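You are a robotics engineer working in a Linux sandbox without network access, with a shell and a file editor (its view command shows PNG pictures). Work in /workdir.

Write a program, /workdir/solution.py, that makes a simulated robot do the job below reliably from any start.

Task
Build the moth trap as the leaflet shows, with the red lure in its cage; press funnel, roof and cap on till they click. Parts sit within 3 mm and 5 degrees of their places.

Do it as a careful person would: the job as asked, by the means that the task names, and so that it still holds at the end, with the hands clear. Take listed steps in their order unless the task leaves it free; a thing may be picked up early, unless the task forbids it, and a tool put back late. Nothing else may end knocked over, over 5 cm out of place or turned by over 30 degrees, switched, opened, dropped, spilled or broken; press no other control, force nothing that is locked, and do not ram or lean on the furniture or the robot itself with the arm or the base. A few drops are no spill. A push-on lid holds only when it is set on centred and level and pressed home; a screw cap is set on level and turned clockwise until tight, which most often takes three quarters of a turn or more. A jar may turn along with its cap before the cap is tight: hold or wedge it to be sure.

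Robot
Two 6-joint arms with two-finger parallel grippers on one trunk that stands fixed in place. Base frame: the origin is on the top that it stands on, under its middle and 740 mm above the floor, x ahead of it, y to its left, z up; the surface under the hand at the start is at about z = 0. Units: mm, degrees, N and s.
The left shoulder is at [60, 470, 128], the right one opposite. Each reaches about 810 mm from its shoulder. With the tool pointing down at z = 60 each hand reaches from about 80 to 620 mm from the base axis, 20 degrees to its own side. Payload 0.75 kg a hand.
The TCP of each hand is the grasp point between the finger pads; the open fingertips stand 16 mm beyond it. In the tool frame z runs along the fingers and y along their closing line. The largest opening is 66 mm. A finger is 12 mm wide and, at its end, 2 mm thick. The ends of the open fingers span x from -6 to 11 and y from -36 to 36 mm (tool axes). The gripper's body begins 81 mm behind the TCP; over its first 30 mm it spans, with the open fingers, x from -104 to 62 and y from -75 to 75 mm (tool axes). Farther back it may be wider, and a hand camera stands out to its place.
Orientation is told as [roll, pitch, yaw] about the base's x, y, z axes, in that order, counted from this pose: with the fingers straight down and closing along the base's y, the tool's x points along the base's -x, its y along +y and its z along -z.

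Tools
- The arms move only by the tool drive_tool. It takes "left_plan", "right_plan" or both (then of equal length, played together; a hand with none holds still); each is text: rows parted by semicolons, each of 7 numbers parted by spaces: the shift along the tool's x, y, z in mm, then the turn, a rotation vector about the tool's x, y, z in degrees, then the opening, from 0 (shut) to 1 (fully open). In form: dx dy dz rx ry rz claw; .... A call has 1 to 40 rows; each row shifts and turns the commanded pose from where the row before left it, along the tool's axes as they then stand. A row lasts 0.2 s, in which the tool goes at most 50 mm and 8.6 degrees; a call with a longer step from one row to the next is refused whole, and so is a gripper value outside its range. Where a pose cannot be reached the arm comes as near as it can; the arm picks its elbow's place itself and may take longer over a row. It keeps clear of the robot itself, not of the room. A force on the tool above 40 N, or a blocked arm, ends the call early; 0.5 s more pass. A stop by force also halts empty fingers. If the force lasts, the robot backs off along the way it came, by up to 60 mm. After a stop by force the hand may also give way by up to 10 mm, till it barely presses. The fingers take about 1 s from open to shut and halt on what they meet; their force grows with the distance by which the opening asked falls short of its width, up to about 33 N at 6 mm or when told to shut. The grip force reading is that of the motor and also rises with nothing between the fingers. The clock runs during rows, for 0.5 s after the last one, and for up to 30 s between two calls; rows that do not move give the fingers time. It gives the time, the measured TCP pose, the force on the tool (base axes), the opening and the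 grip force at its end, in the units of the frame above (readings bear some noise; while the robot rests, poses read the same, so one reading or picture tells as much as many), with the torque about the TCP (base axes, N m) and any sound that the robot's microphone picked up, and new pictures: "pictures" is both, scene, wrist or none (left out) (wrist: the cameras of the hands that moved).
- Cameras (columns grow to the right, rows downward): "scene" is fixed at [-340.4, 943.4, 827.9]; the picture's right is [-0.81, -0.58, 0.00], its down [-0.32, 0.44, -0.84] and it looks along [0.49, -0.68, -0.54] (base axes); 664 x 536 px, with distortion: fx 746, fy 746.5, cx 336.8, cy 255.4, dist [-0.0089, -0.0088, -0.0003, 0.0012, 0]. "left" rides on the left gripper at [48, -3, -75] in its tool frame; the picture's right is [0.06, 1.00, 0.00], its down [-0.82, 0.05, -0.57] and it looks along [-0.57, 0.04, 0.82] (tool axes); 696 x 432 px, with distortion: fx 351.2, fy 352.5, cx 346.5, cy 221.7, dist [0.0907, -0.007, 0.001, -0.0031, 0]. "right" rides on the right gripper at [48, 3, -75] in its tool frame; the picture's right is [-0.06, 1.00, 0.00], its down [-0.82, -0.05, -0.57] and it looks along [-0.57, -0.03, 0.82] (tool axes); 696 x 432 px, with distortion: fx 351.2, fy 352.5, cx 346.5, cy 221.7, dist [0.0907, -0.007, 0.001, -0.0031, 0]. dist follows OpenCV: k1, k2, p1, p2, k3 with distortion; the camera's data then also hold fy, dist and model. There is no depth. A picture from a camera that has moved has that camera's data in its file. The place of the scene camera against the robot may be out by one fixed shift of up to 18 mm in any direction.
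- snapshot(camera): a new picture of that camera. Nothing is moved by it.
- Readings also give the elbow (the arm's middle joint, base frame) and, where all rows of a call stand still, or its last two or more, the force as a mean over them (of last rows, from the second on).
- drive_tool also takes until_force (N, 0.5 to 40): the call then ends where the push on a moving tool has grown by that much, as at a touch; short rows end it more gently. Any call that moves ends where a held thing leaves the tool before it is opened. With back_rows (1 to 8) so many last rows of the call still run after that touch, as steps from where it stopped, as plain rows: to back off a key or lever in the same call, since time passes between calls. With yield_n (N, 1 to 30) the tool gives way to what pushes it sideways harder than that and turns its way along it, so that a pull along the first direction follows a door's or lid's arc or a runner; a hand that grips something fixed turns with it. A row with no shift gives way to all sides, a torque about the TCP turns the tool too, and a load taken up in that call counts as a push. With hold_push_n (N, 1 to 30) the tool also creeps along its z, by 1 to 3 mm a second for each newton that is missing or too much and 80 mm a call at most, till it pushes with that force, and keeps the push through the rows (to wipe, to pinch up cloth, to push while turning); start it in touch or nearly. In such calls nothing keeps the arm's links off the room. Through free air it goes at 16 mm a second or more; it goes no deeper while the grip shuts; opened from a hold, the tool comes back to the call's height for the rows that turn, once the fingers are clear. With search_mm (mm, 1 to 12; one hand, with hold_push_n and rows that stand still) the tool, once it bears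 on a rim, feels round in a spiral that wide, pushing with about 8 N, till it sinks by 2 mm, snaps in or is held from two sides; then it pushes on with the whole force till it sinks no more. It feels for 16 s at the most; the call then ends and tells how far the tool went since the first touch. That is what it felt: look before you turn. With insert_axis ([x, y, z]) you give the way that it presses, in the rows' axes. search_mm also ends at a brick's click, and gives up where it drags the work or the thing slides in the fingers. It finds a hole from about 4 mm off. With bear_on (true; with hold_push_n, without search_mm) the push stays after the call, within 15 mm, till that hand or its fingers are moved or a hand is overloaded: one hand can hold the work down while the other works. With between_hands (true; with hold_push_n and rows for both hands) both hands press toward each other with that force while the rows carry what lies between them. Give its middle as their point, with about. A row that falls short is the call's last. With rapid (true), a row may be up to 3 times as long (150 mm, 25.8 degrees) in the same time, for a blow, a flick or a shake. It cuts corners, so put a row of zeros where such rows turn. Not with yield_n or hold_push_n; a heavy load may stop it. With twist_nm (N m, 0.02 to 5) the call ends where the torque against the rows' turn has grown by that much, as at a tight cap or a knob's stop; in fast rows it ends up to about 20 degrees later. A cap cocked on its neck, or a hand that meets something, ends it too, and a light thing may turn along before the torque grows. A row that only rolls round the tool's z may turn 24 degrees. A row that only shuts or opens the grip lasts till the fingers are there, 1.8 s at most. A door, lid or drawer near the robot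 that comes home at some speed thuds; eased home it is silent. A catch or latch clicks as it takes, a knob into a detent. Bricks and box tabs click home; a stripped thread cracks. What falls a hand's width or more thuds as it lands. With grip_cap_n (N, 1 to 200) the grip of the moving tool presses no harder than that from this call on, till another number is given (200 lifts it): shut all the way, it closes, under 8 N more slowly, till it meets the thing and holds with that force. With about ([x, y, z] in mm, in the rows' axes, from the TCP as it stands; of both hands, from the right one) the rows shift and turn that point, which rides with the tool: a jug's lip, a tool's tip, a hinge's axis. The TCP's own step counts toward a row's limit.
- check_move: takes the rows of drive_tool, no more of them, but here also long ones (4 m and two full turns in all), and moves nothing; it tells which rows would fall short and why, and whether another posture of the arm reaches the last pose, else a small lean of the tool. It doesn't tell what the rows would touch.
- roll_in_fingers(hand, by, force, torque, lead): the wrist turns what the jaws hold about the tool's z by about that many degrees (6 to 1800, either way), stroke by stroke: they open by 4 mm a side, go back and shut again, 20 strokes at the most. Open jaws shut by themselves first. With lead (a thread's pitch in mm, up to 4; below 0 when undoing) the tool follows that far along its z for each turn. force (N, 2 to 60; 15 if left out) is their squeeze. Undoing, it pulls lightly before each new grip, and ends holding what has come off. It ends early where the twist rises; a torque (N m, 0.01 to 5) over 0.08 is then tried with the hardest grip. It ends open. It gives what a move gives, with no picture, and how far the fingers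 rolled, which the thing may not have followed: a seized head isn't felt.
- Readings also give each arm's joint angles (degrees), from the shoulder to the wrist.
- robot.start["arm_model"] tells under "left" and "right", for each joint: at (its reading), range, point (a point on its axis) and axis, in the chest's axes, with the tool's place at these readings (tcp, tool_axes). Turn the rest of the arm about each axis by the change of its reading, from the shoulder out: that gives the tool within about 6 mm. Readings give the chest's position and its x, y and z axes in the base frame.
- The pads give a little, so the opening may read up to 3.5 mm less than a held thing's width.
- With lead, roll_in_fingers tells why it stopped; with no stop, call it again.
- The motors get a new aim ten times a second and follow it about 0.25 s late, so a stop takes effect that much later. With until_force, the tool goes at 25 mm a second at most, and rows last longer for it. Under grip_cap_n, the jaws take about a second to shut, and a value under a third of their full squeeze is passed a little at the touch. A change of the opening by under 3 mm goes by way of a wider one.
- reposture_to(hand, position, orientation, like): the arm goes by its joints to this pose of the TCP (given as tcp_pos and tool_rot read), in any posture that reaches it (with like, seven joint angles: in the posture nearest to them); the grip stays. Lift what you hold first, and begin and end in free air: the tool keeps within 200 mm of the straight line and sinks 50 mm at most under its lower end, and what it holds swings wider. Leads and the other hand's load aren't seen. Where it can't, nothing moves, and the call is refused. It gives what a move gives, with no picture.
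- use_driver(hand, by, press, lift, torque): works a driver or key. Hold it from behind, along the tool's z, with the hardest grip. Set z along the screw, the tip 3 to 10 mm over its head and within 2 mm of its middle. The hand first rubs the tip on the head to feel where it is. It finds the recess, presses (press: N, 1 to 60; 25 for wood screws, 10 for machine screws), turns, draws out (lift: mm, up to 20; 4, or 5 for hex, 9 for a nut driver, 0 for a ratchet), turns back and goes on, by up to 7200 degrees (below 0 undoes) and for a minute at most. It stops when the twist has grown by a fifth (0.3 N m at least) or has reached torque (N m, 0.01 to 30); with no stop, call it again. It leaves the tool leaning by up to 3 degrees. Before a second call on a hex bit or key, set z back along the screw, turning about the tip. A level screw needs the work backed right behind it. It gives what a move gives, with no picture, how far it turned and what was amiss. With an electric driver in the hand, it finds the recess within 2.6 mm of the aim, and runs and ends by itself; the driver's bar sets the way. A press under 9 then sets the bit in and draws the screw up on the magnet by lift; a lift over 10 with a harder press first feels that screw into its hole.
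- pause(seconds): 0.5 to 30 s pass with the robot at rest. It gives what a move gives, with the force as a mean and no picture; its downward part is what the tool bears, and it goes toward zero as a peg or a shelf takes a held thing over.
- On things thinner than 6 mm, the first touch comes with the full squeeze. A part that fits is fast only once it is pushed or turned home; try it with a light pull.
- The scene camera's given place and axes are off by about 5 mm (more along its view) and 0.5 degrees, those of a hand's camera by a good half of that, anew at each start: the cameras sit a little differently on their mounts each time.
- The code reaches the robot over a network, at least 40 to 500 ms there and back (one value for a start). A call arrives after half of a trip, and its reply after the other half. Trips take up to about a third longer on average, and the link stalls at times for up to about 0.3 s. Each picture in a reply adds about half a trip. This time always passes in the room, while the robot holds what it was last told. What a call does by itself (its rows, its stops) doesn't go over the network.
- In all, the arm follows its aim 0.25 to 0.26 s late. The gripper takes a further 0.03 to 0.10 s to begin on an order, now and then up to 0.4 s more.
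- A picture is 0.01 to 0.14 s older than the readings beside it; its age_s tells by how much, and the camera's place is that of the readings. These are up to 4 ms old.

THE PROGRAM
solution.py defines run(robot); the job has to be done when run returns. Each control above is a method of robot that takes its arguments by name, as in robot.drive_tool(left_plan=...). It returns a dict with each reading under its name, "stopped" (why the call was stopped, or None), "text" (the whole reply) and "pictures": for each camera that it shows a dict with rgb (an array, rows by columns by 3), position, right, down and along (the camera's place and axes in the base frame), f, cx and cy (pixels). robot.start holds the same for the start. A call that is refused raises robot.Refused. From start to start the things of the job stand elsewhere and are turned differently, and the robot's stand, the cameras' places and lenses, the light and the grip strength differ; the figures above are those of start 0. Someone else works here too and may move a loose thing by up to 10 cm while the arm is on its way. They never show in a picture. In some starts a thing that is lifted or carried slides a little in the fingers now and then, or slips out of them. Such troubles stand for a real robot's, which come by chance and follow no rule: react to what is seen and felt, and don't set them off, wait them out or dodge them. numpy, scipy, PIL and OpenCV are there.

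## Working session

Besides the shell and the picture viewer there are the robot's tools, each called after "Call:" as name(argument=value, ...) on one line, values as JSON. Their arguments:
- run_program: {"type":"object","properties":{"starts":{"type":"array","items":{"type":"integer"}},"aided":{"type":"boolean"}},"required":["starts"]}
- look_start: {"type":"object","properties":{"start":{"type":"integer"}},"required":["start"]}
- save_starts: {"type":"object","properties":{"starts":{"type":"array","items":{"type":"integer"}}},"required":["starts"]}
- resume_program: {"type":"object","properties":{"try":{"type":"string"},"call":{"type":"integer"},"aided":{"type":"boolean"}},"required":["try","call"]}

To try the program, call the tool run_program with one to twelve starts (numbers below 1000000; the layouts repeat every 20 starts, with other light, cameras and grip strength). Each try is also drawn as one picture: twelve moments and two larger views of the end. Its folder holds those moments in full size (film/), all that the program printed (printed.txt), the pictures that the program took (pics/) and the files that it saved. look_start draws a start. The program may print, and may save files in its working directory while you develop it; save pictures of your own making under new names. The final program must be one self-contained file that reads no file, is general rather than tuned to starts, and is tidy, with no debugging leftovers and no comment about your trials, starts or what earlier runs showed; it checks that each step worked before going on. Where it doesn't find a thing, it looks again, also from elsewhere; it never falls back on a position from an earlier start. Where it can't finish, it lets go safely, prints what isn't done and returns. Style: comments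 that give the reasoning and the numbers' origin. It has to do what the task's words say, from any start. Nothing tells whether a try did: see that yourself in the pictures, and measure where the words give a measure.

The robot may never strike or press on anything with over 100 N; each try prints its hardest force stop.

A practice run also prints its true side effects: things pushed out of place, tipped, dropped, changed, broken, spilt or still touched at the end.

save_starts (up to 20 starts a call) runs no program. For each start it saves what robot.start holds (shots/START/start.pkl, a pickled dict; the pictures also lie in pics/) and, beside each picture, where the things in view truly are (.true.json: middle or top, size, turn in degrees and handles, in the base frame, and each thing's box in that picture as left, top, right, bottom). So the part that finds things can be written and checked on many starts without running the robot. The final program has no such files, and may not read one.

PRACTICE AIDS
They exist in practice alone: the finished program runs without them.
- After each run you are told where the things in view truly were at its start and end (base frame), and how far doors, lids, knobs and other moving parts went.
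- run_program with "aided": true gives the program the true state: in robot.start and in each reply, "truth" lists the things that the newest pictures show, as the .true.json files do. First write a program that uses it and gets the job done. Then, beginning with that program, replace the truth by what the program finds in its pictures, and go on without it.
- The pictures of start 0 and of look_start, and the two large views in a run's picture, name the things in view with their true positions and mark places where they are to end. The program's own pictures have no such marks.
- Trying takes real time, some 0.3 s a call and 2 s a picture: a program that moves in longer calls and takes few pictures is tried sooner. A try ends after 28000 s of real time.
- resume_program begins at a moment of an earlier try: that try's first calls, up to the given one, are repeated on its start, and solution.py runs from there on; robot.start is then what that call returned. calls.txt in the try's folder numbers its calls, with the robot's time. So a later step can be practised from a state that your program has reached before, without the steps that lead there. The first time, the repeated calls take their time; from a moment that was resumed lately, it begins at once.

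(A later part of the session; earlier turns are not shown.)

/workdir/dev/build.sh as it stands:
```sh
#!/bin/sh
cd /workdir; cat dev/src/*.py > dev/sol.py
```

```bash
cd /workdir; ls; ls dev dev/src; wc -l dev/src/*.py; cat dev/final.sh; cat dev/mk.sh
```

```text
__pycache__
dev
pics
runs
shots
solution.py
start0
dev:
__pycache__
ba.py
ba4.pkl
build.sh
crop.py
dims.py
ed.py
final.sh
fing.py
geo.py
head.txt
lib0.py
lint.py
mk.sh
mont.py
mv.py
near.py
rec.py
replay.py
sh2.py
sheet.py
show.py
sol.py
sol_old.py
solution_safe_1.py
src
src_v1
sum.py
t1.py
t10.py
t11.py
t12.py
t13.py
t14.py
t15.py
t16.py
t17.py
t18.py
t19.py
t2.py
t20.py
t21.py
t22.py
t23.py
t24.py
t25.py
t26.py
t27.py
t28.py
t29.py
t3.py
t30.py
t31.py
t32.py
t33.py
t34.py
t35.py
t36.py
t37.py
t38.py
t39.py
t4.py
t40.py
t41.py
t5.py
t6.py
t7.py
t8.py
t9.py
tones.pkl
v
viz.py
x1.py
x2.py
x3.py
x3t.py
x4.py
x5.py
x6.py
xdev.py
xdrop.py
xlib.py
xmend.py
xp_head.py
xp_pop.py
zoom.py

dev/src:
a_base.py
b_view.py
c_world.py
d_arm.py
e_plan.py
f_job.py
   332 dev/src/a_base.py
   507 dev/src/b_view.py
   344 dev/src/c_world.py
   360 dev/src/d_arm.py
   175 dev/src/e_plan.py
   542 dev/src/f_job.py
  2260 total
#!/bin/sh
# the clean, self-contained program
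cd /workdir; cat dev/head.txt dev/src/*.py | grep -v '# DEV' > solution.py; python -m py_compile solution.py && wc -l solution.py
#!/bin/sh
# builds solution.py from the sources plus an experiment tail
cd /workdir; sh dev/build.sh; cat dev/sol.py $1 > solution.py
```

```bash
cd /workdir; cat dev/src/c_world.py
```

```text
# ----------------------------------------------------------------------------
# What is where. One Kalman filter holds the errors of both arms, those of the
# cameras and the parts' poses, so that every picture also calibrates the arm.
# ----------------------------------------------------------------------------

MOUNT_SPREAD = np.array([2.8, 1.5, 2.8, 0.3, 0.3, 0.3])     # as told of the hand cameras
DRIFT_SPREAD = np.array([0.6, 0.6, 0.6, 0.08, 0.08, 0.08])  # what the arm's model leaves over
ARM_SPREAD = np.r_[0.8, 0.8, 1.2, 2, 2, 3,      # zero errors of the joints; 2 to 6 degrees in all
                   3, 3, 1.5, 0.4, 0.4,         # shift and tilt of the arm's foot
                   1, 1,                        # lengths of the two long links
                   0.3, 0.3,                    # sag of shoulder and elbow, stretched out level
                   DRIFT_SPREAD, MOUNT_SPREAD]
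DRIFT, MOUNT = slice(15, 21), slice(21, 27)
SCENE_SPREAD = np.array([12, 12, 12, 0.5, 0.5, 0.5])
MEASURED = ("seen", "moved")
SURPRISE = 30.0     # a squared error that is far beyond chance for six degrees of freedom


def least_error(view, shape, place):
    """Covariance of a fitted pose however many edges there are: model and lens are only so good.

    Distance and lean toward the camera show only in the size and the ellipses of the outline.
    """
    middle = place[:3, :3] @ shape.middle
    sight = place[:3, 3] + middle - view.pose[:3, 3]
    pixel = norm(sight) / view.focal[0]
    share = (0.15 + 0.3 * pixel) / shape.radius     # the outline's error against its size
    nod = share * np.cross(sight, place[:3, 2]) / norm(sight)
    modes = np.array([[*sight * max(share / 3, 1 / view.focal[0]), 0, 0, 0],
                      [*np.cross(middle, nod), *np.degrees(nod)]])
    return modes.T @ modes + np.diag(spread_of(0.1 + 0.2 * pixel, 8 / shape.radius, 0.15) ** 2)


class World:
    def __init__(self, start):
        self.slots, spreads = {}, []
        for name, spread in [("left", ARM_SPREAD), ("right", ARM_SPREAD), ("scene", SCENE_SPREAD),
                             *[(name, np.ones(6)) for name in SHAPES]]:
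            self.slots[name] = len(spreads) + np.arange(len(spread))
            spreads.extend(spread)
        self.state, self.cov = np.zeros(len(spreads)), np.diag(np.square(spreads))
        self.parent, self.origin = {}, {}       # a part rides on a hand, a part or the table (None)
        self.joints, self.read, self.gap = {}, {}, {}
        self.catches = 0                        # those heard to snap shut, less those heard to pop open
        self.note(start)
        self.given_mount = {side: inv(self.read[side]) @ View(side, start["pictures"][side]).given
                            for side in SIDES}
        self.mount_known = set()
        self.tones = {camera: [] for camera in start["pictures"]}
        self.leaflet = None
        self.lost = set()                       # parts that are no longer where they were last seen
        self.strayed = set()                    # parts that have been lost at some time
        self.askew = set()                      # fallen parts that may lie on others, in any pose
        self.grasps = {side: [] for side in SIDES}      # the tool poses that have been tried

    def hear(self, reply):
        heard = reply.get("heard") or ""
        self.catches += heard.count("snap") - heard.count("pop")
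        return heard

    def note(self, reply):
        """Takes over the readings of a reply."""
        for side in SIDES:
            if side + "_tcp_pos" not in reply:
                continue
            roll, pitch, yaw = reply[side + "_tool_rot"]
            read = pose(reply[side + "_tcp_pos"],
                        rot(yaw * UP) @ rot(pitch * Y_AXIS) @ rot(roll * X_AXIS) @ FINGERS_DOWN)
            # What the model leaves over changes with the posture, over some 200 mm or 50 degrees.
            way = norm(between(self.read.get(side, read), read) * [1, 1, 1, 4, 4, 4])
            keep, slot = np.exp(-(way + 3) / 200), self.slots[side][DRIFT]
            self.state[slot] *= keep
            self.cov[slot] *= keep
            self.cov[:, slot] *= keep
            self.cov[slot, slot] += (1 - keep ** 2) * DRIFT_SPREAD ** 2
            self.read[side], self.gap[side] = read, reply[side + "_finger_gap"]
            self.joints[side] = np.delete(reply[side + "_joint angles"], 2)     # the third is a dummy

    def true_tool(self, side, read, joints, state):
        error = state[self.slots[side]]
        lever = np.sin(np.radians([joints[1] + 11, joints[1] + joints[2]]))
        bent = joints + error[:6] + np.r_[0, error[13] * lever.mean(), error[14] * lever[1], 0, 0, 0]
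        foot = pose(SHOULDER[side])
        foot = nudged(foot, np.r_[error[6:11], 0]) @ inv(foot)
        # The joints read to 0.1 degrees only, so they give just the correction to the finer pose.
        tool = foot @ forward(side, bent, error[11:13])[2] @ inv(forward(side, joints)[2]) @ read
        return nudged(tool, error[DRIFT])

    def reading_for(self, side, tool):
        """What the arm must read for its tool to be truly there."""
        read = tool
        for _ in range(3):
            joints = inverse(side, read)
            joints = self.joints[side] if joints is None else joints
            read = read @ inv(self.true_tool(side, read, joints, self.state)) @ tool
        return read

    def place(self, name, state=None):
        """The true pose of a hand or a part."""
        state = self.state if state is None else state
        if name is None:
            return np.eye(4)
        if name in SIDES:
            return self.true_tool(name, self.read[name], self.joints[name], state)
        return self.place(self.parent[name], state) @ self.relative(name, state)

    def relative(self, name, state=None):
        """The pose of a part on what carries it."""
        return nudged(self.origin[name], (self.state if state is None else state)[self.slots[name]])

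    def mount(self, side, state):
        return nudged(self.given_mount[side], state[self.slots[side][MOUNT]])

    def camera(self, view, state):
        if view.camera == "scene":
            return nudged(view.given, state[self.slots["scene"]])
        return self.place(view.camera, state) @ self.mount(view.camera, state)

    def chain(self, name):
        """The part and all that carries it."""
        return [name] + (self.chain(self.parent[name]) if self.parent.get(name) else [])

    def stack(self, name):
        """All the parts that ride on this hand or part, and the part itself."""
        return [other for other in self.parent if name in self.chain(other)]

    def places(self, without=None):
        return {name: self.place(name) for name in self.parent if name != without}

    def jacobian(self, function, names):
        """Of a function of the state that depends on these hands, cameras and parts only."""
        index = np.unique(np.concatenate([self.slots[name] for name in names]))
        result = slopes(lambda step: function(self.state + np.bincount(index, step, len(self.state))),
                        len(index))
        full = np.zeros((len(result), len(self.state)))
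        full[:, index] = result
        return full

    def free(self, name):
        """Whether the part can shift and turn in all ways, not just slide on the table."""
        return bool(self.parent[name]) or name in self.askew

    def put(self, name, parent, relative, spread, askew=False):
        """Forgets what was known of a part and starts afresh."""
        slot = self.slots[name]
        self.parent[name], self.origin[name] = parent, relative
        self.askew = self.askew | {name} if askew else self.askew - {name}
        self.state[slot] = self.cov[slot] = self.cov[:, slot] = 0
        self.loosen(name, spread)

    def loosen(self, name, spread):
        """Allows for a part having shifted; in a hand it turns about the pads."""
        slot = self.slots[name]
        lever = self.relative(name)[:3, 3] - TIP / 2 if self.parent[name] in SIDES else np.zeros(3)
        self.cov[np.ix_(slot, slot)] += pivoted(spread * (1 if self.free(name) else ON_TABLE), lever)

    def lose(self, name):
        """Until it is seen again, a loose part is taken to lie on the table below its last place."""
        self.put(name, None, SHAPES[name].settled(self.place(name)), spread_of(20, 3, 20), name in MARKED)
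        self.lost.add(name)
        self.strayed.add(name)

    def doubt(self, name, base):
        """The standard error, across the level, of where one hand or part is against another."""
        jacobian = self.jacobian(lambda state: (self.place(name, state) - self.place(base, state))[:2, 3],
                                 self.chain(name) + self.chain(base))
        return np.sqrt(np.linalg.eigvalsh(jacobian @ self.cov @ jacobian.T)[-1])

    def correct(self, jacobian, innovation, noise):
        gain = self.cov @ jacobian.T @ np.linalg.inv(jacobian @ self.cov @ jacobian.T + noise)
        self.state = self.state + gain @ innovation
        self.cov = self.cov - gain @ jacobian @ self.cov
        self.cov = (self.cov + self.cov.T) / 2

    def measure_mount(self, view):
        side, shifts = view.camera, 1.5 * np.diag(MOUNT_SPREAD)[:3]
        for guess in (np.zeros(6), *shifts, *-shifts):
            step = fit_mount(view, self.given_mount[side], self.gap[side], guess)
            if step is not None:
                slot = self.slots[side][MOUNT]
                self.correct(np.eye(len(self.state))[slot], step - self.state[slot],
                             np.diag(spread_of(0.4, 0.2, 0.2) ** 2))
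                self.mount_known.add(side)
                return

    def open_view(self, camera, picture):
        view = View(camera, picture)
        if camera in SIDES and camera not in self.mount_known and self.gap[camera] > 60:
            self.measure_mount(view)
        view.pose = self.camera(view, self.state)
        balls = [link for side in SIDES if side != camera
                 for link in arm_balls(side, self.joints[side], self.place(side), self.gap[side])]
        view.hide_balls(np.vstack([MAST, *ARM_FEET.values(), *balls]))
        if camera in SIDES:
            view.hide_fingers(self.mount(camera, self.state), self.gap[camera])
        view.robot = np.isfinite(view.clutter)
        if self.leaflet is not None:
            view.hide_balls(moved(self.leaflet, LEAFLET_BALLS))
        view.sort_colours(self.tones[camera])
        return view

    def look(self, robot, camera):
        reply = robot.snapshot(camera=camera)
        self.hear(reply)
        return self.see(camera, reply["pictures"][camera])

    def see(self, camera, picture):
        """Takes in a picture. Its verdicts tell which parts were seen, had moved or were gone."""
        view = self.open_view(camera, picture)
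        view.verdicts = {}
        for name in SHAPES:     # the large ones first: they tell most about the camera's pose
            if name in self.parent:
                view.verdicts[name] = self.track(view, name)
        for name in SHAPES:
            root, verdict = self.chain(name)[-1], view.verdicts.get(name)
            if root in SIDES or self.shows(view.verdicts, root):
                self.lost.discard(root)
                continue
            if verdict == "gone":
                self.lost.add(root)
                self.strayed.add(root)
            # A large part may have been moved far and still cover much of its old place.
            wanted = name not in self.parent or root in self.lost or name not in SMALL and verdict != "hidden"
            if wanted and self.search(view, name):
                view.verdicts[name] = "moved"
                self.lost.discard(root)
        for name in ("cage", "cap"):
            if (name in self.strayed and self.parent[name] != "roof" and view.verdicts.get(name) in MEASURED
                    and wrong_way_up(view, name, self.place(name), self.places(name))):
                place, shape = SHAPES[name].reversed(self.relative(name)), SHAPES[name]
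                self.put(name, self.parent[name], place if self.free(name) else shape.settled(place),
                         spread_of(3, 5, 5), name in self.askew)
                view.verdicts[name] = "moved"
                print("   REVERSED", name)  # DEV
        return view

    def shows(self, verdicts, root):
        """Whether this part, or one that rides on it, was measured."""
        return any(verdicts.get(name) in MEASURED for name in self.stack(root))

    def track(self, view, name):
        """Measures a part near where it is thought to be.

        It is "seen" there or has "moved"; where its edges can't be measured, its colour tells
        whether it is "there" or "gone". None means that the picture doesn't tell, though the place
        is not "hidden".
        """
        shape, expected, others = SHAPES[name], self.place(name), self.places(name)
        shown, agrees, spills, _ = Match(view, name, expected, others).judge()
        if shown < 0.1:
            return "hidden"
        by_colour = ("gone" if shown > 0.4 and agrees < 0.55 else
                     "there" if shown > 0.3 and agrees > 0.85 and spills < 0.15 else None)
        names = [view.camera] + self.chain(name)

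        def apparent(state):    # a wrong camera pose looks like a displaced part
            return view.pose @ inv(self.camera(view, state)) @ self.place(name, state)

        jacobian = self.jacobian(lambda state: between(expected, apparent(state)), names)

        def weigh(fit):
            """The fit as a measurement, and its squared distance from what was expected, in standard errors."""
            rows, innovation = fit.rows @ jacobian, fit.values - fit.rows @ between(fit.pose, expected)
            noise = np.eye(len(rows)) + fit.rows @ least_error(view, shape, fit.pose) @ fit.rows.T
            distance = innovation @ np.linalg.solve(rows @ self.cov @ rows.T + noise, innovation)
            return (rows, innovation, noise), distance

        tight = 4 * jacobian @ self.cov @ jacobian.T + 0.3 ** 2 * np.eye(6)
        # The fit must be free to show a part that was pushed or has slid in the fingers.
        spread = tight + np.diag((spread_of(4, 3, 3) if self.free(name) else spread_of(15, 1, 3) * ON_TABLE) ** 2)
        scale = view.focal[0] / norm(apply(expected, shape.middle) - view.pose[:3, 3])
        reach = np.clip(scale * np.sqrt(np.linalg.eigvalsh(spread[:3, :3])[-1]), 5, 60)
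        start = slide_to_match(view, name, expected, others, spread, reach)
        shown, agrees, spills, _ = Match(view, name, start, others).judge()
        fit = fit_edges(view, name, start, others, spread) if agrees > 0.6 and spills < 0.4 else None
        root, verdict = self.chain(name)[-1], "seen"
        if root in SIDES and share_of(fit) < 0.8 and agrees > 0.6:     # it may have swung far about the pads
            swung = spread + pivoted(spread_of(0, 12, 12), start[:3, 3] - apply(self.place(root), TIP / 2))
            wide = fit_from_afar(view, name, start, others, swung)
            view.notes = getattr(view, 'notes', []) + [(name, 'wide', round(share_of(fit), 2), round(share_of(wide), 2), 0)]  # DEV
            fit = wide if share_of(wide) > 0.8 else fit
        share, surprising = share_of(fit), fit and weigh(fit)[1] > SURPRISE
        view.notes = getattr(view, 'notes', []) + [(name, round(shown, 2), round(agrees, 2), round(spills, 2), round(share, 2), fit and round(weigh(fit)[1], 1))]  # DEV
        if (surprising or share < 0.8) and by_colour != "gone":
            # So free a fit may also lock onto shading; one from the expected place comes first.
            near = fit_edges(view, name, expected, others, tight)
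            view.notes += [(name, 'near', round(near[3], 2), round(weigh(near)[1], 1))] if near else []  # DEV
            needed = max(share - 0.2, 0.5) if surprising and share > 0.5 else max(share, 0.7)
            if share_of(near) > needed and weigh(near)[1] < SURPRISE:
                fit, share, surprising = near, near.share, False
        if share < 0.5:
            return by_colour
        if surprising:
            if not (shown > 0.3 and share > 0.65 if root in SIDES else shown > 0.5 and share > 0.8):
                return None
            verdict = "moved"
            for size in (1, 2, 4, 8, 15):   # no more is forgotten than it takes to explain the picture
                if weigh(fit)[1] > SURPRISE / 3:
                    self.loosen(name if root in SIDES else root, spread_of(size, size, size))
        self.correct(*weigh(fit)[0])
        view.pose = self.camera(view, self.state)
        return verdict

    def candidates(self, view, name, height):
        """Places where the part might be, each with whether it would lie askew there."""
        def places(tilts, bearings, floor, count=4):
            return likely_places(view, name, SHAPES[name].rests(tilts, bearings, floor), count)

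        if name in MARKED and name in self.askew:       # it may lean on anything, up to the posts' tips
            return [(place, True) for floor in (0, 85, 170) for tilts in ([0, 25], [50, 80])
                    for place in places(tilts, 12, floor, 2)]
        tilts = [0]
        if name in self.lost and name not in MARKED:    # it may have toppled; the lure's ends are alike
            tilts = SHAPES[name].rest_tilts[:2 if name == "lure" else 3]
        found = [(place, False) for angle in tilts for place in places([angle], 18, height)]
        if name in self.lost and name in SMALL and "roof" in self.parent:
            top = apply(self.place("roof"), 16 * UP)
            found += [(place, True) for angle in tilts for place in places([angle], 18, top[2])
                      if norm((place[:3, 3] - top)[:2]) < SHAPES["roof"].radius]
        return found

    def search(self, view, name):
        """Looks for a part anywhere in the picture. Tells whether it was found."""
        root = self.chain(name)[-1]
        on_root = inv(self.place(root)) @ self.place(name) if root != name else ORIGIN
        others = {other: place for other, place in self.places().items()
                  if self.chain(other)[-1] not in {root, *self.lost}}
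        # Others move things by 10 cm at most.
        near = self.place(name) if name in self.parent and root not in self.lost else None
        fits = [(try_place(view, name, place, others, askew), askew)
                for place, askew in self.candidates(view, name, on_root[2, 3])
                if near is None or norm((place - near)[:2, 3]) < 130]
        fit, askew = max(fits, key=lambda item: item[0].support if item[0] else 0, default=(None, False))
        if fit is None:
            return False
        before = dict(self.parent), dict(self.origin), self.askew, self.state.copy(), self.cov.copy()
        place = fit.pose if askew else SHAPES[root].settled(fit.pose @ inv(on_root))
        self.put(root, None, place, spread_of(25, 8, 8), askew)
        if self.track(view, name) in MEASURED:
            return True
        self.parent, self.origin, self.askew, self.state, self.cov = before
        return False
```

```bash
cd /workdir; cat dev/head.txt; cat dev/src/f_job.py
```

```text
"""Builds the moth trap: funnel onto the pot, roof onto the funnel's posts, cage into the roof,
red lure into the cage, cap onto the roof. That is the leaflet's order.

The arms' readings are off by millimetres and degrees, so nothing rests on them alone:
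  - Every picture is matched against models of the parts. One filter turns these matches into the
    poses of the parts and the errors of arms and cameras (View, World).
  - Grasps and ways are planned from those poses, clear of everything else (Room, best_grasp).
  - One hand fits a part while the other looks on from the side. Each step is checked: a grip by
    the gap between the fingers, a press by its click, a seat by a picture (Job).
  - A part that has moved, slipped or fallen is looked for and taken again.
"""



# ----------------------------------------------------------------------------
# The job
# ----------------------------------------------------------------------------

def mirrored(side, position, heading, lean):
    """A tool pose that is given for the left arm, for either."""
    return tool_pose(np.multiply(position, [1, -SENSE[side], 1]), -SENSE[side] * heading, lean)


class Job:
    def __init__(self, robot):
        self.robot, self.world = robot, World(robot.start)
        self.arms = {side: Arm(robot, self.world, side) for side in SIDES}
        self.to_fit = list(SEATS)

    def other(self, arm):
        return self.arms[other_side(arm.side)]

    # ---- looking ----

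    def park(self, *arms):
        """High up on the arm's own side, with its camera on the middle of the table."""
        for first in arms or self.arms.values():
            for arm in (first, self.other(first), first):   # the other one may have to make way
                rest = mirrored(arm.side, [190, 330, 340], -55, 20)
                arm.claw = float(not arm.held)
                path = [] if norm(between(arm.tool, rest)) < 25 else arm.route(rest)
                if path:
                    arm.move(*path)
                if arm is first and path is not None:
                    break

    def overview(self):
        return self.world.look(self.robot, "scene")

    def survey(self):
        """Looks the table over from above the leaflet's height, which also calibrates the arms."""
        for camera in ("scene", *SIDES):
            self.world.see(camera, self.robot.start["pictures"][camera])
        for arm in self.arms.values():
            room = Room(self.world, arm.side)
            arm.move(*[tool for tool in climb(arm.side, arm.tool, lambda tool: room.clearance(tool, OPENING))
                       if tool[2, 3] < 350])
        views = []
        for arm in (self.arms["right"], self.arms["left"]):
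            for position, heading, lean in (([300, 200, 340], -50, 15), ([170, 200, 340], -110, 0),
                                            ([200, 200, 340], 10, 25), ([190, 330, 340], -55, 20)):
                arm.travel(mirrored(arm.side, position, heading, lean))
                arm.look()
                views.append(arm.view)
        self.world.leaflet = find_leaflet([*views, self.overview()], self.world.places())

    def known(self, name):
        return name in self.world.parent and self.world.chain(name)[-1] not in self.world.lost

    def free_arms(self, spot):
        """The nearer first."""
        return sorted((arm for arm in self.arms.values() if not arm.held),
                      key=lambda arm: norm(spot - SHOULDER[arm.side]))

    def find(self, name):
        """Unless the part's place is known, looks for it: first where it was, then everywhere."""
        if self.known(name):
            return
        near = self.world.place(name)[:3, 3] * [1, 1, 0] if name in self.world.parent else 250 * X_AXIS
        self.park()
        self.overview()
        table = grid(range(-100, 621, 60), range(-540, 541, 60), [20])
        for turn in (0, -50, 50):       # each round looks from another side
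            spots = table[np.linalg.norm(table - near, axis=1).argsort()]
            while len(spots) and not self.known(name):
                spot, spots, arm = spots[0], spots[1:], self.free_arms(spots[0])[0]
                self.park(self.other(arm))
                tool = next(arm.viewpoints(spot, 40, [380, 440, 320], [70, 55, 85],
                                           turn + np.array([0, 35, -35, 80, -80])), None)
                if tool is not None and arm.look_from(tool) and len(spots):
                    spots = spots[~in_view(arm.view, spots, self.world.places(name))]
        if not self.known(name):
            raise Missing(f"the {name} is nowhere to be seen")

    def inspect(self, name):
        """Looks at a part from near by till it is seen to stand still."""
        shape = SHAPES[name]
        for turn in (0, 35, -35, 70, -70):
            self.find(name)
            target = apply(self.world.place(name), shape.middle)
            for arm in self.free_arms(target):
                tool = next(arm.viewpoints(target, shape.radius + shape.height / 2,
                                           [240, 300, 360], [60, 75, 45], [turn]), None)
                if tool is not None:
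                    verdict = arm.look_from(tool).get(name)
                    if verdict == "seen" or verdict == "moved" and arm.look().get(name) == "seen":
                        return
                    if turn:
                        self.world.lose(self.carrier(name))
                    break
        raise Trouble(f"there is no good view of the {name}")

    # ---- taking and putting down ----

    def carrier(self, name):
        """What comes along when this part is lifted: the whole trap if it is fitted, else itself."""
        return name if name in self.to_fit else "pot"

    def take(self, name, plan):
        """Grips a part as plan() advises and lifts it. Returns the arm, or None if there is no plan."""
        world, width, root = self.world, HOLDS[name].width, self.carrier(name)
        for attempt in range(4):
            self.find(name)
            if attempt or name in world.askew or tilt(world.place(name)) > 45:
                self.inspect(name)
            grasp = plan()
            print("   plan", name, grasp and (round(grasp.cost, 1), grasp.side, round(tilt(grasp.tool @ pose(turn=FINGERS_DOWN))), round(tilt(world.place(name))), grasp.opening))  # DEV
            if grasp is None:
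                return None
            world.grasps[grasp.side].append(grasp.tool)
            arm = self.arms[grasp.side]
            self.park(self.other(arm))
            if self.reach_for(arm, name, grasp):
                arm.rise(0)
                arm.set_claw(0)
                # The pads give by up to 3.5 mm; the pot's rim is only 4 mm thick.
                if max(width - 5, 1.5) < arm.gap < width + 4:
                    world.put(root, arm.side, inv(arm.tool) @ world.place(root), spread_of(1.5, 4, 3))
                    arm.handle, arm.heard = name, ""
                    arm.rise(HOVER)
                    arm.look()
                    return arm
                print(f"The fingers missed the {name}.")
                arm.set_claw(grasp.opening)
            arm.rise(grasp.tool[2, 3] + 2 * HOVER - arm.tool[2, 3])
            arm.claw = 1.0
        raise Trouble(f"the {name} could not be gripped")

    def reach_for(self, arm, name, grasp):
        """Brings the open fingers round a part, looking on the way whether it is still there."""
        hold = inv(self.world.place(name)) @ grasp.tool

        def goal(height=0):
            return raised(self.world.place(name) @ hold, height)

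        arm.claw = 1.0
        arm.travel(goal(2 * HOVER))
        self.world.loosen(self.carrier(name), spread_of(1.5, 1, 1))
        first = arm.look().get(name)    # from up here a hand that leans far looks over the part
        if first not in ("seen", "hidden") or norm(between(goal(), grasp.tool)) > 10:
            return False
        arm.claw = grasp.opening / OPENING
        arm.settle(goal(HOVER), 2)
        second = arm.look().get(name)
        if second != "seen" and (first, second) != ("seen", "there") or norm(between(goal(), grasp.tool)) > 10:
            return False
        if not arm.settle(goal(3), 2) or arm.look().get(name) in ("moved", "gone"):
            return False
        near = arm.settle(goal(), 1.2)
        if near and name == "roof" and arm.push < TOUCH:
            arm.dip(goal(-3)[2, 3])     # its boss is low, so the fingertips go on till they touch
        print("   grip", near, between(goal(), arm.tool), arm.push)  # DEV
        return near

    def let_go(self, arm, parent, relative, spread):
        """Takes the push off, opens the fingers a little and draws the hand up."""
        arm.rise(0)
        self.world.put(arm.held, parent, relative, spread)
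        width = arm.gap
        for _ in range(3):
            arm.set_claw(min(width + RELEASE, OPENING))
            if arm.gap > width + RELEASE / 2:
                break
            # The fingertips are caught in an opening, as in the cage's mouth, and would lift it.
            arm.set_claw(max(width - 4, 0))
            arm.rise(6)
        arm.rise(2 * HOVER)
        arm.set_claw(OPENING)

    def put_down(self, arm, stands):
        """Sets what the hand holds on the table, in the first of these poses that it can reach."""
        world, root = self.world, arm.held
        self.measure_held(arm, arm.handle)
        room = Room(world, arm.side, alone=True)
        for stand in stands:
            cost, turn = best_turn_at(room, arm.handle, stand, world.relative(root), (0, HOVER))
            if cost < 15:
                break
        else:
            raise Trouble(f"there is no place to put the {root} down")

        def goal(height):
            return raised(stand @ pose(turn=rot(turn * UP)) @ inv(world.relative(root)), height)

        arm.travel(goal(HOVER))
        world.loosen(root, spread_of(1.5, 2, 2))
        arm.look()
        arm.settle(goal(POISE), 2)
        for depth in (3, 6, 9, 12):     # till the table stops it
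            arm.dip(goal(-depth)[2, 3])
            if arm.push > TOUCH or arm.tool[2, 3] > goal(5 - depth)[2, 3]:
                break
        print("   put", depth, between(goal(0), arm.tool), arm.push)  # DEV
        self.let_go(arm, None, SHAPES[root].settled(world.place(root)), spread_of(4, 1, 4))
        arm.look()

    def measure_held(self, arm, name):
        """How the part hangs in the fingers, seen by the other hand if this one can't tell."""
        other, target = self.other(arm), apply(self.world.place(name), SHAPES[name].middle)
        if arm.look().get(name) not in MEASURED:
            for tool in islice(other.viewpoints(target, SHAPES[name].radius + 40, [280, 340, 420, 520],
                                                [35, 50], [0, 30, -30]), 2):
                if other.look_from(tool).get(name) in MEASURED:
                    break
        self.park(other)

    def stands(self, root, side):
        """Poses on free spots of the table, the best first: upright, and on its side if it has toppled."""
        world, shape = self.world, SHAPES[root]
        place, joined = world.place(root), world.stack(root)
        others = {name: at for name, at in world.places().items() if name not in joined}
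        radius = SHAPES["roof" if root == "pot" else root].radius
        turns = [rot(bearing(place[:3, 0]) * UP)] * (tilt(place) < 135)
        if tilt(place) > 45 and root in SMALL:
            turns += [rot(turn * UP) @ rot(shape.rest_tilts[1] * Y_AXIS) for turn in range(0, 360, 45)]
        # The trap belongs between the arms; loose parts on the given side of it, well away.
        favourite, ample = ([270, 0], 70) if root == "pot" else ([260, -200 * SENSE[side]], 110)
        rated, spots = [], []
        for spot in grid(np.arange(120, 461, 20), np.arange(-340, 341, 20)):
            room = elbow_room(world, spot, radius, others)
            if room > 12:
                rated.append((norm((spot - favourite) * [0.5, 1]) - 2 * min(room, ample), spot))
        for _, spot in sorted(rated, key=lambda item: item[0]):
            if all(norm(spot - other) > 45 for other in spots):
                spots.append(spot)
                yield from (shape.grounded(turn, spot) for turn in turns)

    def rearrange(self, root, to_fit, gain=0):
        """Carries a loose part, or the trap, to where these parts are easier to fit by at least gain.

        Tells whether it did.
        """
        world = self.world
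        joined, places = world.stack(root), world.places()
        now, options = cost_of_rest(world, to_fit, places), []
        if now < gain + 2:
            return False
        stands = self.stands(root, self.free_arms(places[root][:3, 3])[0].side)
        for stand in islice(stands, 4 if tilt(places[root]) < 45 else 18):
            after = {part: stand @ inv(places[root]) @ places[part] for part in joined}
            options.append((cost_of_rest(world, to_fit, {**places, **after}), stand))
        # The trap is carried by its topmost part that is fast.
        handle = [part for part in SHAPES if part == root
                  or part in joined and part not in (*SMALL, *self.to_fit)][-1]
        for cost, stand in sorted(options, key=lambda option: option[0]):
            if cost >= now - gain:
                break

            def plan():
                places = world.places()
                rest = {part: place for part, place in places.items() if part not in joined}
                return best_grasp(world, handle, places, lambda side, tool: best_turn_at(
                    Room(world, side, rest, alone=True), handle, stand, inv(tool) @ places[root], (0, HOVER))[0])

            print("   rearrange", handle, round(now, 1), round(cost, 1), stand[:3, 3], stand[:3, 2])  # DEV
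            arm = self.take(handle, plan)
            if arm:
                self.put_down(arm, chain([stand], self.stands(root, arm.side)))
                return True
        return False

    # ---- fitting ----

    def sight(self, arm, name, slack):
        """Looks with both hands till it is sure where the held part is against its seat.

        Since the last look, part and trap may have shifted by about slack.
        """
        world, seat, other = self.world, SEATS[name], self.other(arm)
        world.loosen(name, spread_of(slack, slack, slack))
        world.loosen("pot", spread_of(slack, slack, slack))
        trap = world.place("pot")
        looks = [arm.look(), other.look()] if other.watches == name else [arm.look()]
        target = apply(world.place(seat.base), (seat.height + seat.entry + 10) * UP)
        views = other.viewpoints(target, 90, [230, 270, 320, 400, 500], [33, 22, 45], [35, -35, 0, 60, -60, 18, -18])
        for tool in chain(islice(views, 4), [None]):
            sure = len(looks) > 1 and world.shows(looks[-1], "pot") and world.doubt(name, seat.base) < 0.6
            if sure or "pot" in world.lost or norm(between(trap, world.place("pot"))[:3]) > 15:
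                break
            if tool is None:
                looks.append(self.overview().verdicts)
            else:
                looks.append(other.look_from(tool))
                other.watches = name
        if not any(world.shows(verdicts, "pot") for verdicts in looks):
            world.lost.add("pot")
        print("   doubt", round(world.doubt(name, seat.base), 2), between(ORIGIN, world.relative(name)))  # DEV
        return "pot" not in world.lost and world.doubt(name, seat.base) < 3     # dipping finds the rest

    def line_up(self, arm, name):
        """Holds the part over its seat. Returns the seat's pose on its base, and the hand's goal."""
        world, seat = self.world, SEATS[name]
        for _ in range(4):
            self.find("pot")
            turn = seating(world, arm.side, name, world.places(), world.relative(name))[1]
            if turn is None:
                raise Trouble(f"the {name} can't be brought to its seat as it is held")
            home = pose(seat.height * UP, rot(turn * UP))

            def goal(height=0):
                return raised(world.place(seat.base) @ home @ inv(world.relative(name)), height)

            before = goal()
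            if norm(between(arm.tool, goal(seat.entry + HOVER))) > 25:
                self.park(self.other(arm))
            arm.travel(goal(seat.entry + HOVER))
            if self.sight(arm, name, 1.5) and norm(between(before, goal())) < 15:
                return home, goal
            print("   again", between(before, goal()))  # DEV
        raise Trouble(f"the {name} could not be lined up with its seat")

    def enter(self, arm, name, goal):
        """Dips the part into its opening. Where it meets the rim, it looks again and tries beside that."""
        seat = SEATS[name]
        for offset in np.vstack([np.zeros((2, 3)), ring(1.1, 0, 5)[[0, 2, 4, 1, 3]]]):
            before = goal()
            arm.settle(goal(seat.entry + POISE), 2)
            if not self.sight(arm, name, 0.6) or norm(between(before, goal())) > 8:
                return False
            feet = apply(self.world.relative(name), POSTS if name == "roof" else np.zeros((1, 3)))
            arm.take_aim(pose(offset) @ goal(seat.entry), feet, 0.45)
            rim = goal(seat.entry)[2, 3]
            for depth in (5.5, 7.5, 9.5, 11.5):
                arm.dip(rim - depth)
                print("   dip", depth, round(rim - arm.tool[2, 3], 1), between(goal(), arm.tool)[:2], arm.push, arm.heard)  # DEV
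                if arm.tool[2, 3] < rim - 3:     # well beyond the error of the rim's height
                    return True
                if arm.push > 2 * TOUCH:
                    break
            arm.rise(rim + POISE - arm.tool[2, 3])
        return False

    def drive_home(self, arm, name, goal):
        """Presses the part till it clicks, or lowers it to where it is let go. Tells whether that worked."""
        if name in CATCHES:
            return arm.press(goal(), self.world.relative(name)[:3, 3], CATCHES[name].force)
        if arm.tool[2, 3] > goal(SEATS[name].release + 2)[2, 3]:
            arm.creep(goal(SEATS[name].release))
        return True

    def insert(self, arm, name):
        """Puts the held part into its seat and lets go. Returns the seat's pose on its base."""
        seat = SEATS[name]
        for _ in range(3):
            home, goal = self.line_up(arm, name)
            arm.heard = ""
            if self.enter(arm, name, goal) and self.drive_home(arm, name, goal):
                self.let_go(arm, seat.base, home, spread_of(2, 2, 2))
                self.world.loosen("pot", spread_of(2, 1, 2))
                return home
            print(f"The {name} did not go in.")
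            arm.rise(HOVER + max(goal(seat.entry)[2, 3] - arm.tool[2, 3], 0))
        raise Trouble(f"the {name} does not go into its seat")

    def lure_shows(self, arm):
        """Whether red shows down in the cage; None if no hand gets a view into it."""
        shows = None
        for watcher in (arm, self.other(arm)):
            mouth = self.world.place("cage") @ pose(SHAPES["cage"].height * UP)
            # The lure shows from up to 28 degrees off the cage's axis.
            for tool in islice(watcher.viewpoints(mouth[:3, 3], 15, [125, 170], [84, 76, 95, 104],
                                                  [0, 50, -50, 100, -100, 155, -155]), 2):
                self.park(self.other(watcher))
                if watcher.look_from(tool):
                    bore = np.vstack([ring(radius, SHAPES["cage"].height, 4 * radius) for radius in range(1, 10)])
                    seen = watcher.view.evidence(watcher.view.project(apply(self.world.place("cage"), bore)), RED, 50)
                    print("   red", round((seen == RED).mean(), 2), round((seen >= 0).mean(), 2))  # DEV
                    if (seen == RED).mean() > 0.08:
                        return True
                    shows = False
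        return shows

    def sits(self, arm, name, home):
        """True once a picture shows the part in its seat, False if several speak against it, else None."""
        world, other, against = self.world, self.other(arm), 0
        top = apply(world.place(name), SHAPES[name].height * UP)
        views = islice(other.viewpoints(top, 90, [230, 300], [45, 33], [0, 35, -35]), 3)
        for verdicts in chain(map(Arm.look, (other, arm)), map(other.look_from, views)):
            off = between(home, world.relative(name))
            print("   seated", verdicts.get(name), off)  # DEV
            # The task's own limits; a part can't be lower than its seat, whatever a picture says.
            if verdicts.get(name) in MEASURED and max(norm(off[:2]), off[2]) < 3 and norm(off[3:5]) < 5:
                return True
            against += verdicts.get(name) in (*MEASURED, "gone")
            world.loosen(name, spread_of(2, 2, 2))
        return False if against > 1 else None

    def check(self, arm, name, home, guided):
        """Whether a part that has left the fingers is fitted.

        guided tells that the hand took it into its opening and, if it clicks, through its click.
        That is proof enough unless the pictures speak against it. But a catch takes only in its seat,
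        so a click without a pop outweighs them.
        """
        world, seat = self.world, SEATS[name]
        shows = self.lure_shows(arm) if name == "lure" else self.sits(arm, name, home)
        if name in CATCHES:
            fitted = guided and (shows is not False or "pop" not in arm.heard)
        else:
            fitted = guided if shows is None else shows
        if fitted:
            world.put(name, seat.base, home, spread_of(0.2, 0.1, 0.2))
            self.to_fit.remove(name)
        elif name == "lure" or not shows and self.other(arm).look().get(name) not in MEASURED:
            world.lose(name)
        else:
            world.put(name, None, world.place(name), spread_of(2, 2, 2), askew=True)
        return fitted

    def fit(self, name):
        world = self.world
        self.find("pot")
        for _ in range(3):
            arm = self.take(name, lambda: plan_fitting(world, name, world.places()))
            if arm:
                break
            # No hand can bring it straight to its seat: it, the trap or a neighbour has to move.
            movable = sorted(["pot", *self.to_fit],
                             key=lambda part: norm((world.place(part) - world.place(name))[:2, 3]))
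            if not any(self.rearrange(part, [name]) for part in movable):
                break
        if not arm:
            raise Trouble(f"there is no way to bring the {name} to its seat")
        home = self.insert(arm, name)
        if not self.check(arm, name, home, True):
            raise Trouble(f"the {name} is not in its seat")

    def all_clicked(self):
        return self.world.catches >= sum(name not in self.to_fit for name in CATCHES)

    def mend(self):
        """A pop tells that a catch has opened, but not which. It takes again only under a direct push,
        so the fitted parts are pressed in turn till one clicks."""
        for name in CATCHES:
            if self.all_clicked() or name in self.to_fit:
                continue
            self.inspect("roof" if "roof" not in self.to_fit else "funnel")
            side, tool = plan_push(self.world, name) or (None, None)
            print("   mend", name, side, side and round(tilt(tool @ pose(turn=FINGERS_DOWN))))  # DEV
            if side:
                arm, on_part = self.arms[side], inv(self.world.place(name)) @ tool
                self.park(self.other(arm))
                arm.travel(backed_off(tool))
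                arm.look()
                arm.set_claw(0)
                tool, arm.heard = self.world.place(name) @ on_part, ""
                arm.settle(raised(tool, 8), 2)
                arm.press(tool, TIP, CATCHES[name].force)
                arm.rise(8)
                arm.move(backed_off(tool))
                self.park(arm)

    def after_slip(self, arm):
        """A part that slips out over its seat may stay on the trap, or even fall into place."""
        world, name, home = self.world, arm.held, None
        if name == self.to_fit[0]:
            seat = SEATS[name]
            over = inv(world.place(seat.base)) @ world.place(name)
            if norm(over[:2, 3]) < 30:
                home = pose(seat.height * UP, rot(bearing(over[:3, 0]) * UP))
                world.put(name, seat.base, home, spread_of(6, 5, 5))
        if home is None:
            world.lose(name)
        arm.set_claw(OPENING)
        arm.rise(HOVER)
        if home is None:
            arm.look()
        else:
            self.check(arm, name, home, "snap" in arm.heard)

    def recover(self):
        """Empties the hands after a step that failed."""
        for arm in self.arms.values():
            if arm.slipped:
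                self.after_slip(arm)
            elif arm.held:
                self.put_down(arm, self.stands(arm.held, arm.side))
        self.park()

    def abandon(self):
        """Where a load can't be taken to a free spot, it is lowered onto whatever is under it."""
        for arm in self.arms.values():
            if arm.held:
                start = arm.tool
                for drop in np.arange(8, start[2, 3], 8):
                    if arm.push < TOUCH:
                        arm.creep(raised(start, -drop))
                self.let_go(arm, None, self.world.place(arm.held), spread_of(20, 1, 20))
        self.park()

    def assemble(self):
        if self.world.leaflet is None:
            self.survey()
        self.recover()
        for name in SHAPES:     # a small part that went astray may lie under a large one, so it waits
            if name not in SMALL or name not in self.world.parent:
                self.find(name)
        if len(self.to_fit) == len(SEATS):
            self.rearrange("pot", self.to_fit, gain=4)
        self.mend()
        while self.to_fit:
            print("STEP", self.to_fit[0])  # DEV
            self.fit(self.to_fit[0])
            self.mend()
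        self.park()

    def tries(self, step, count):
        """Repeats a step that meets trouble. Tells whether it got through."""
        for _ in range(count):
            try:
                step()
                return True
            except Missing as trouble:
                print(f"Giving up: {trouble}.")
                break
            except Exception as trouble:    # a refused call or a failed fit must not leave a part in the air either
                print(f"Trouble: {trouble}.")
                if not isinstance(trouble, Trouble): import traceback; print('BUG', traceback.format_exc())  # DEV
        return False

    def build(self):
        if not self.tries(self.assemble, 10):
            self.tries(self.recover, 3)
            self.tries(self.abandon, 2)
        if self.to_fit:
            print(f"Not done: {', '.join(self.to_fit)} not fitted.")
        if not self.all_clicked():
            print("Not done: a catch has opened and does not take again.")
        elif not self.to_fit:
            print("The trap is built.")


def run(robot):
    Job(robot).build()
```

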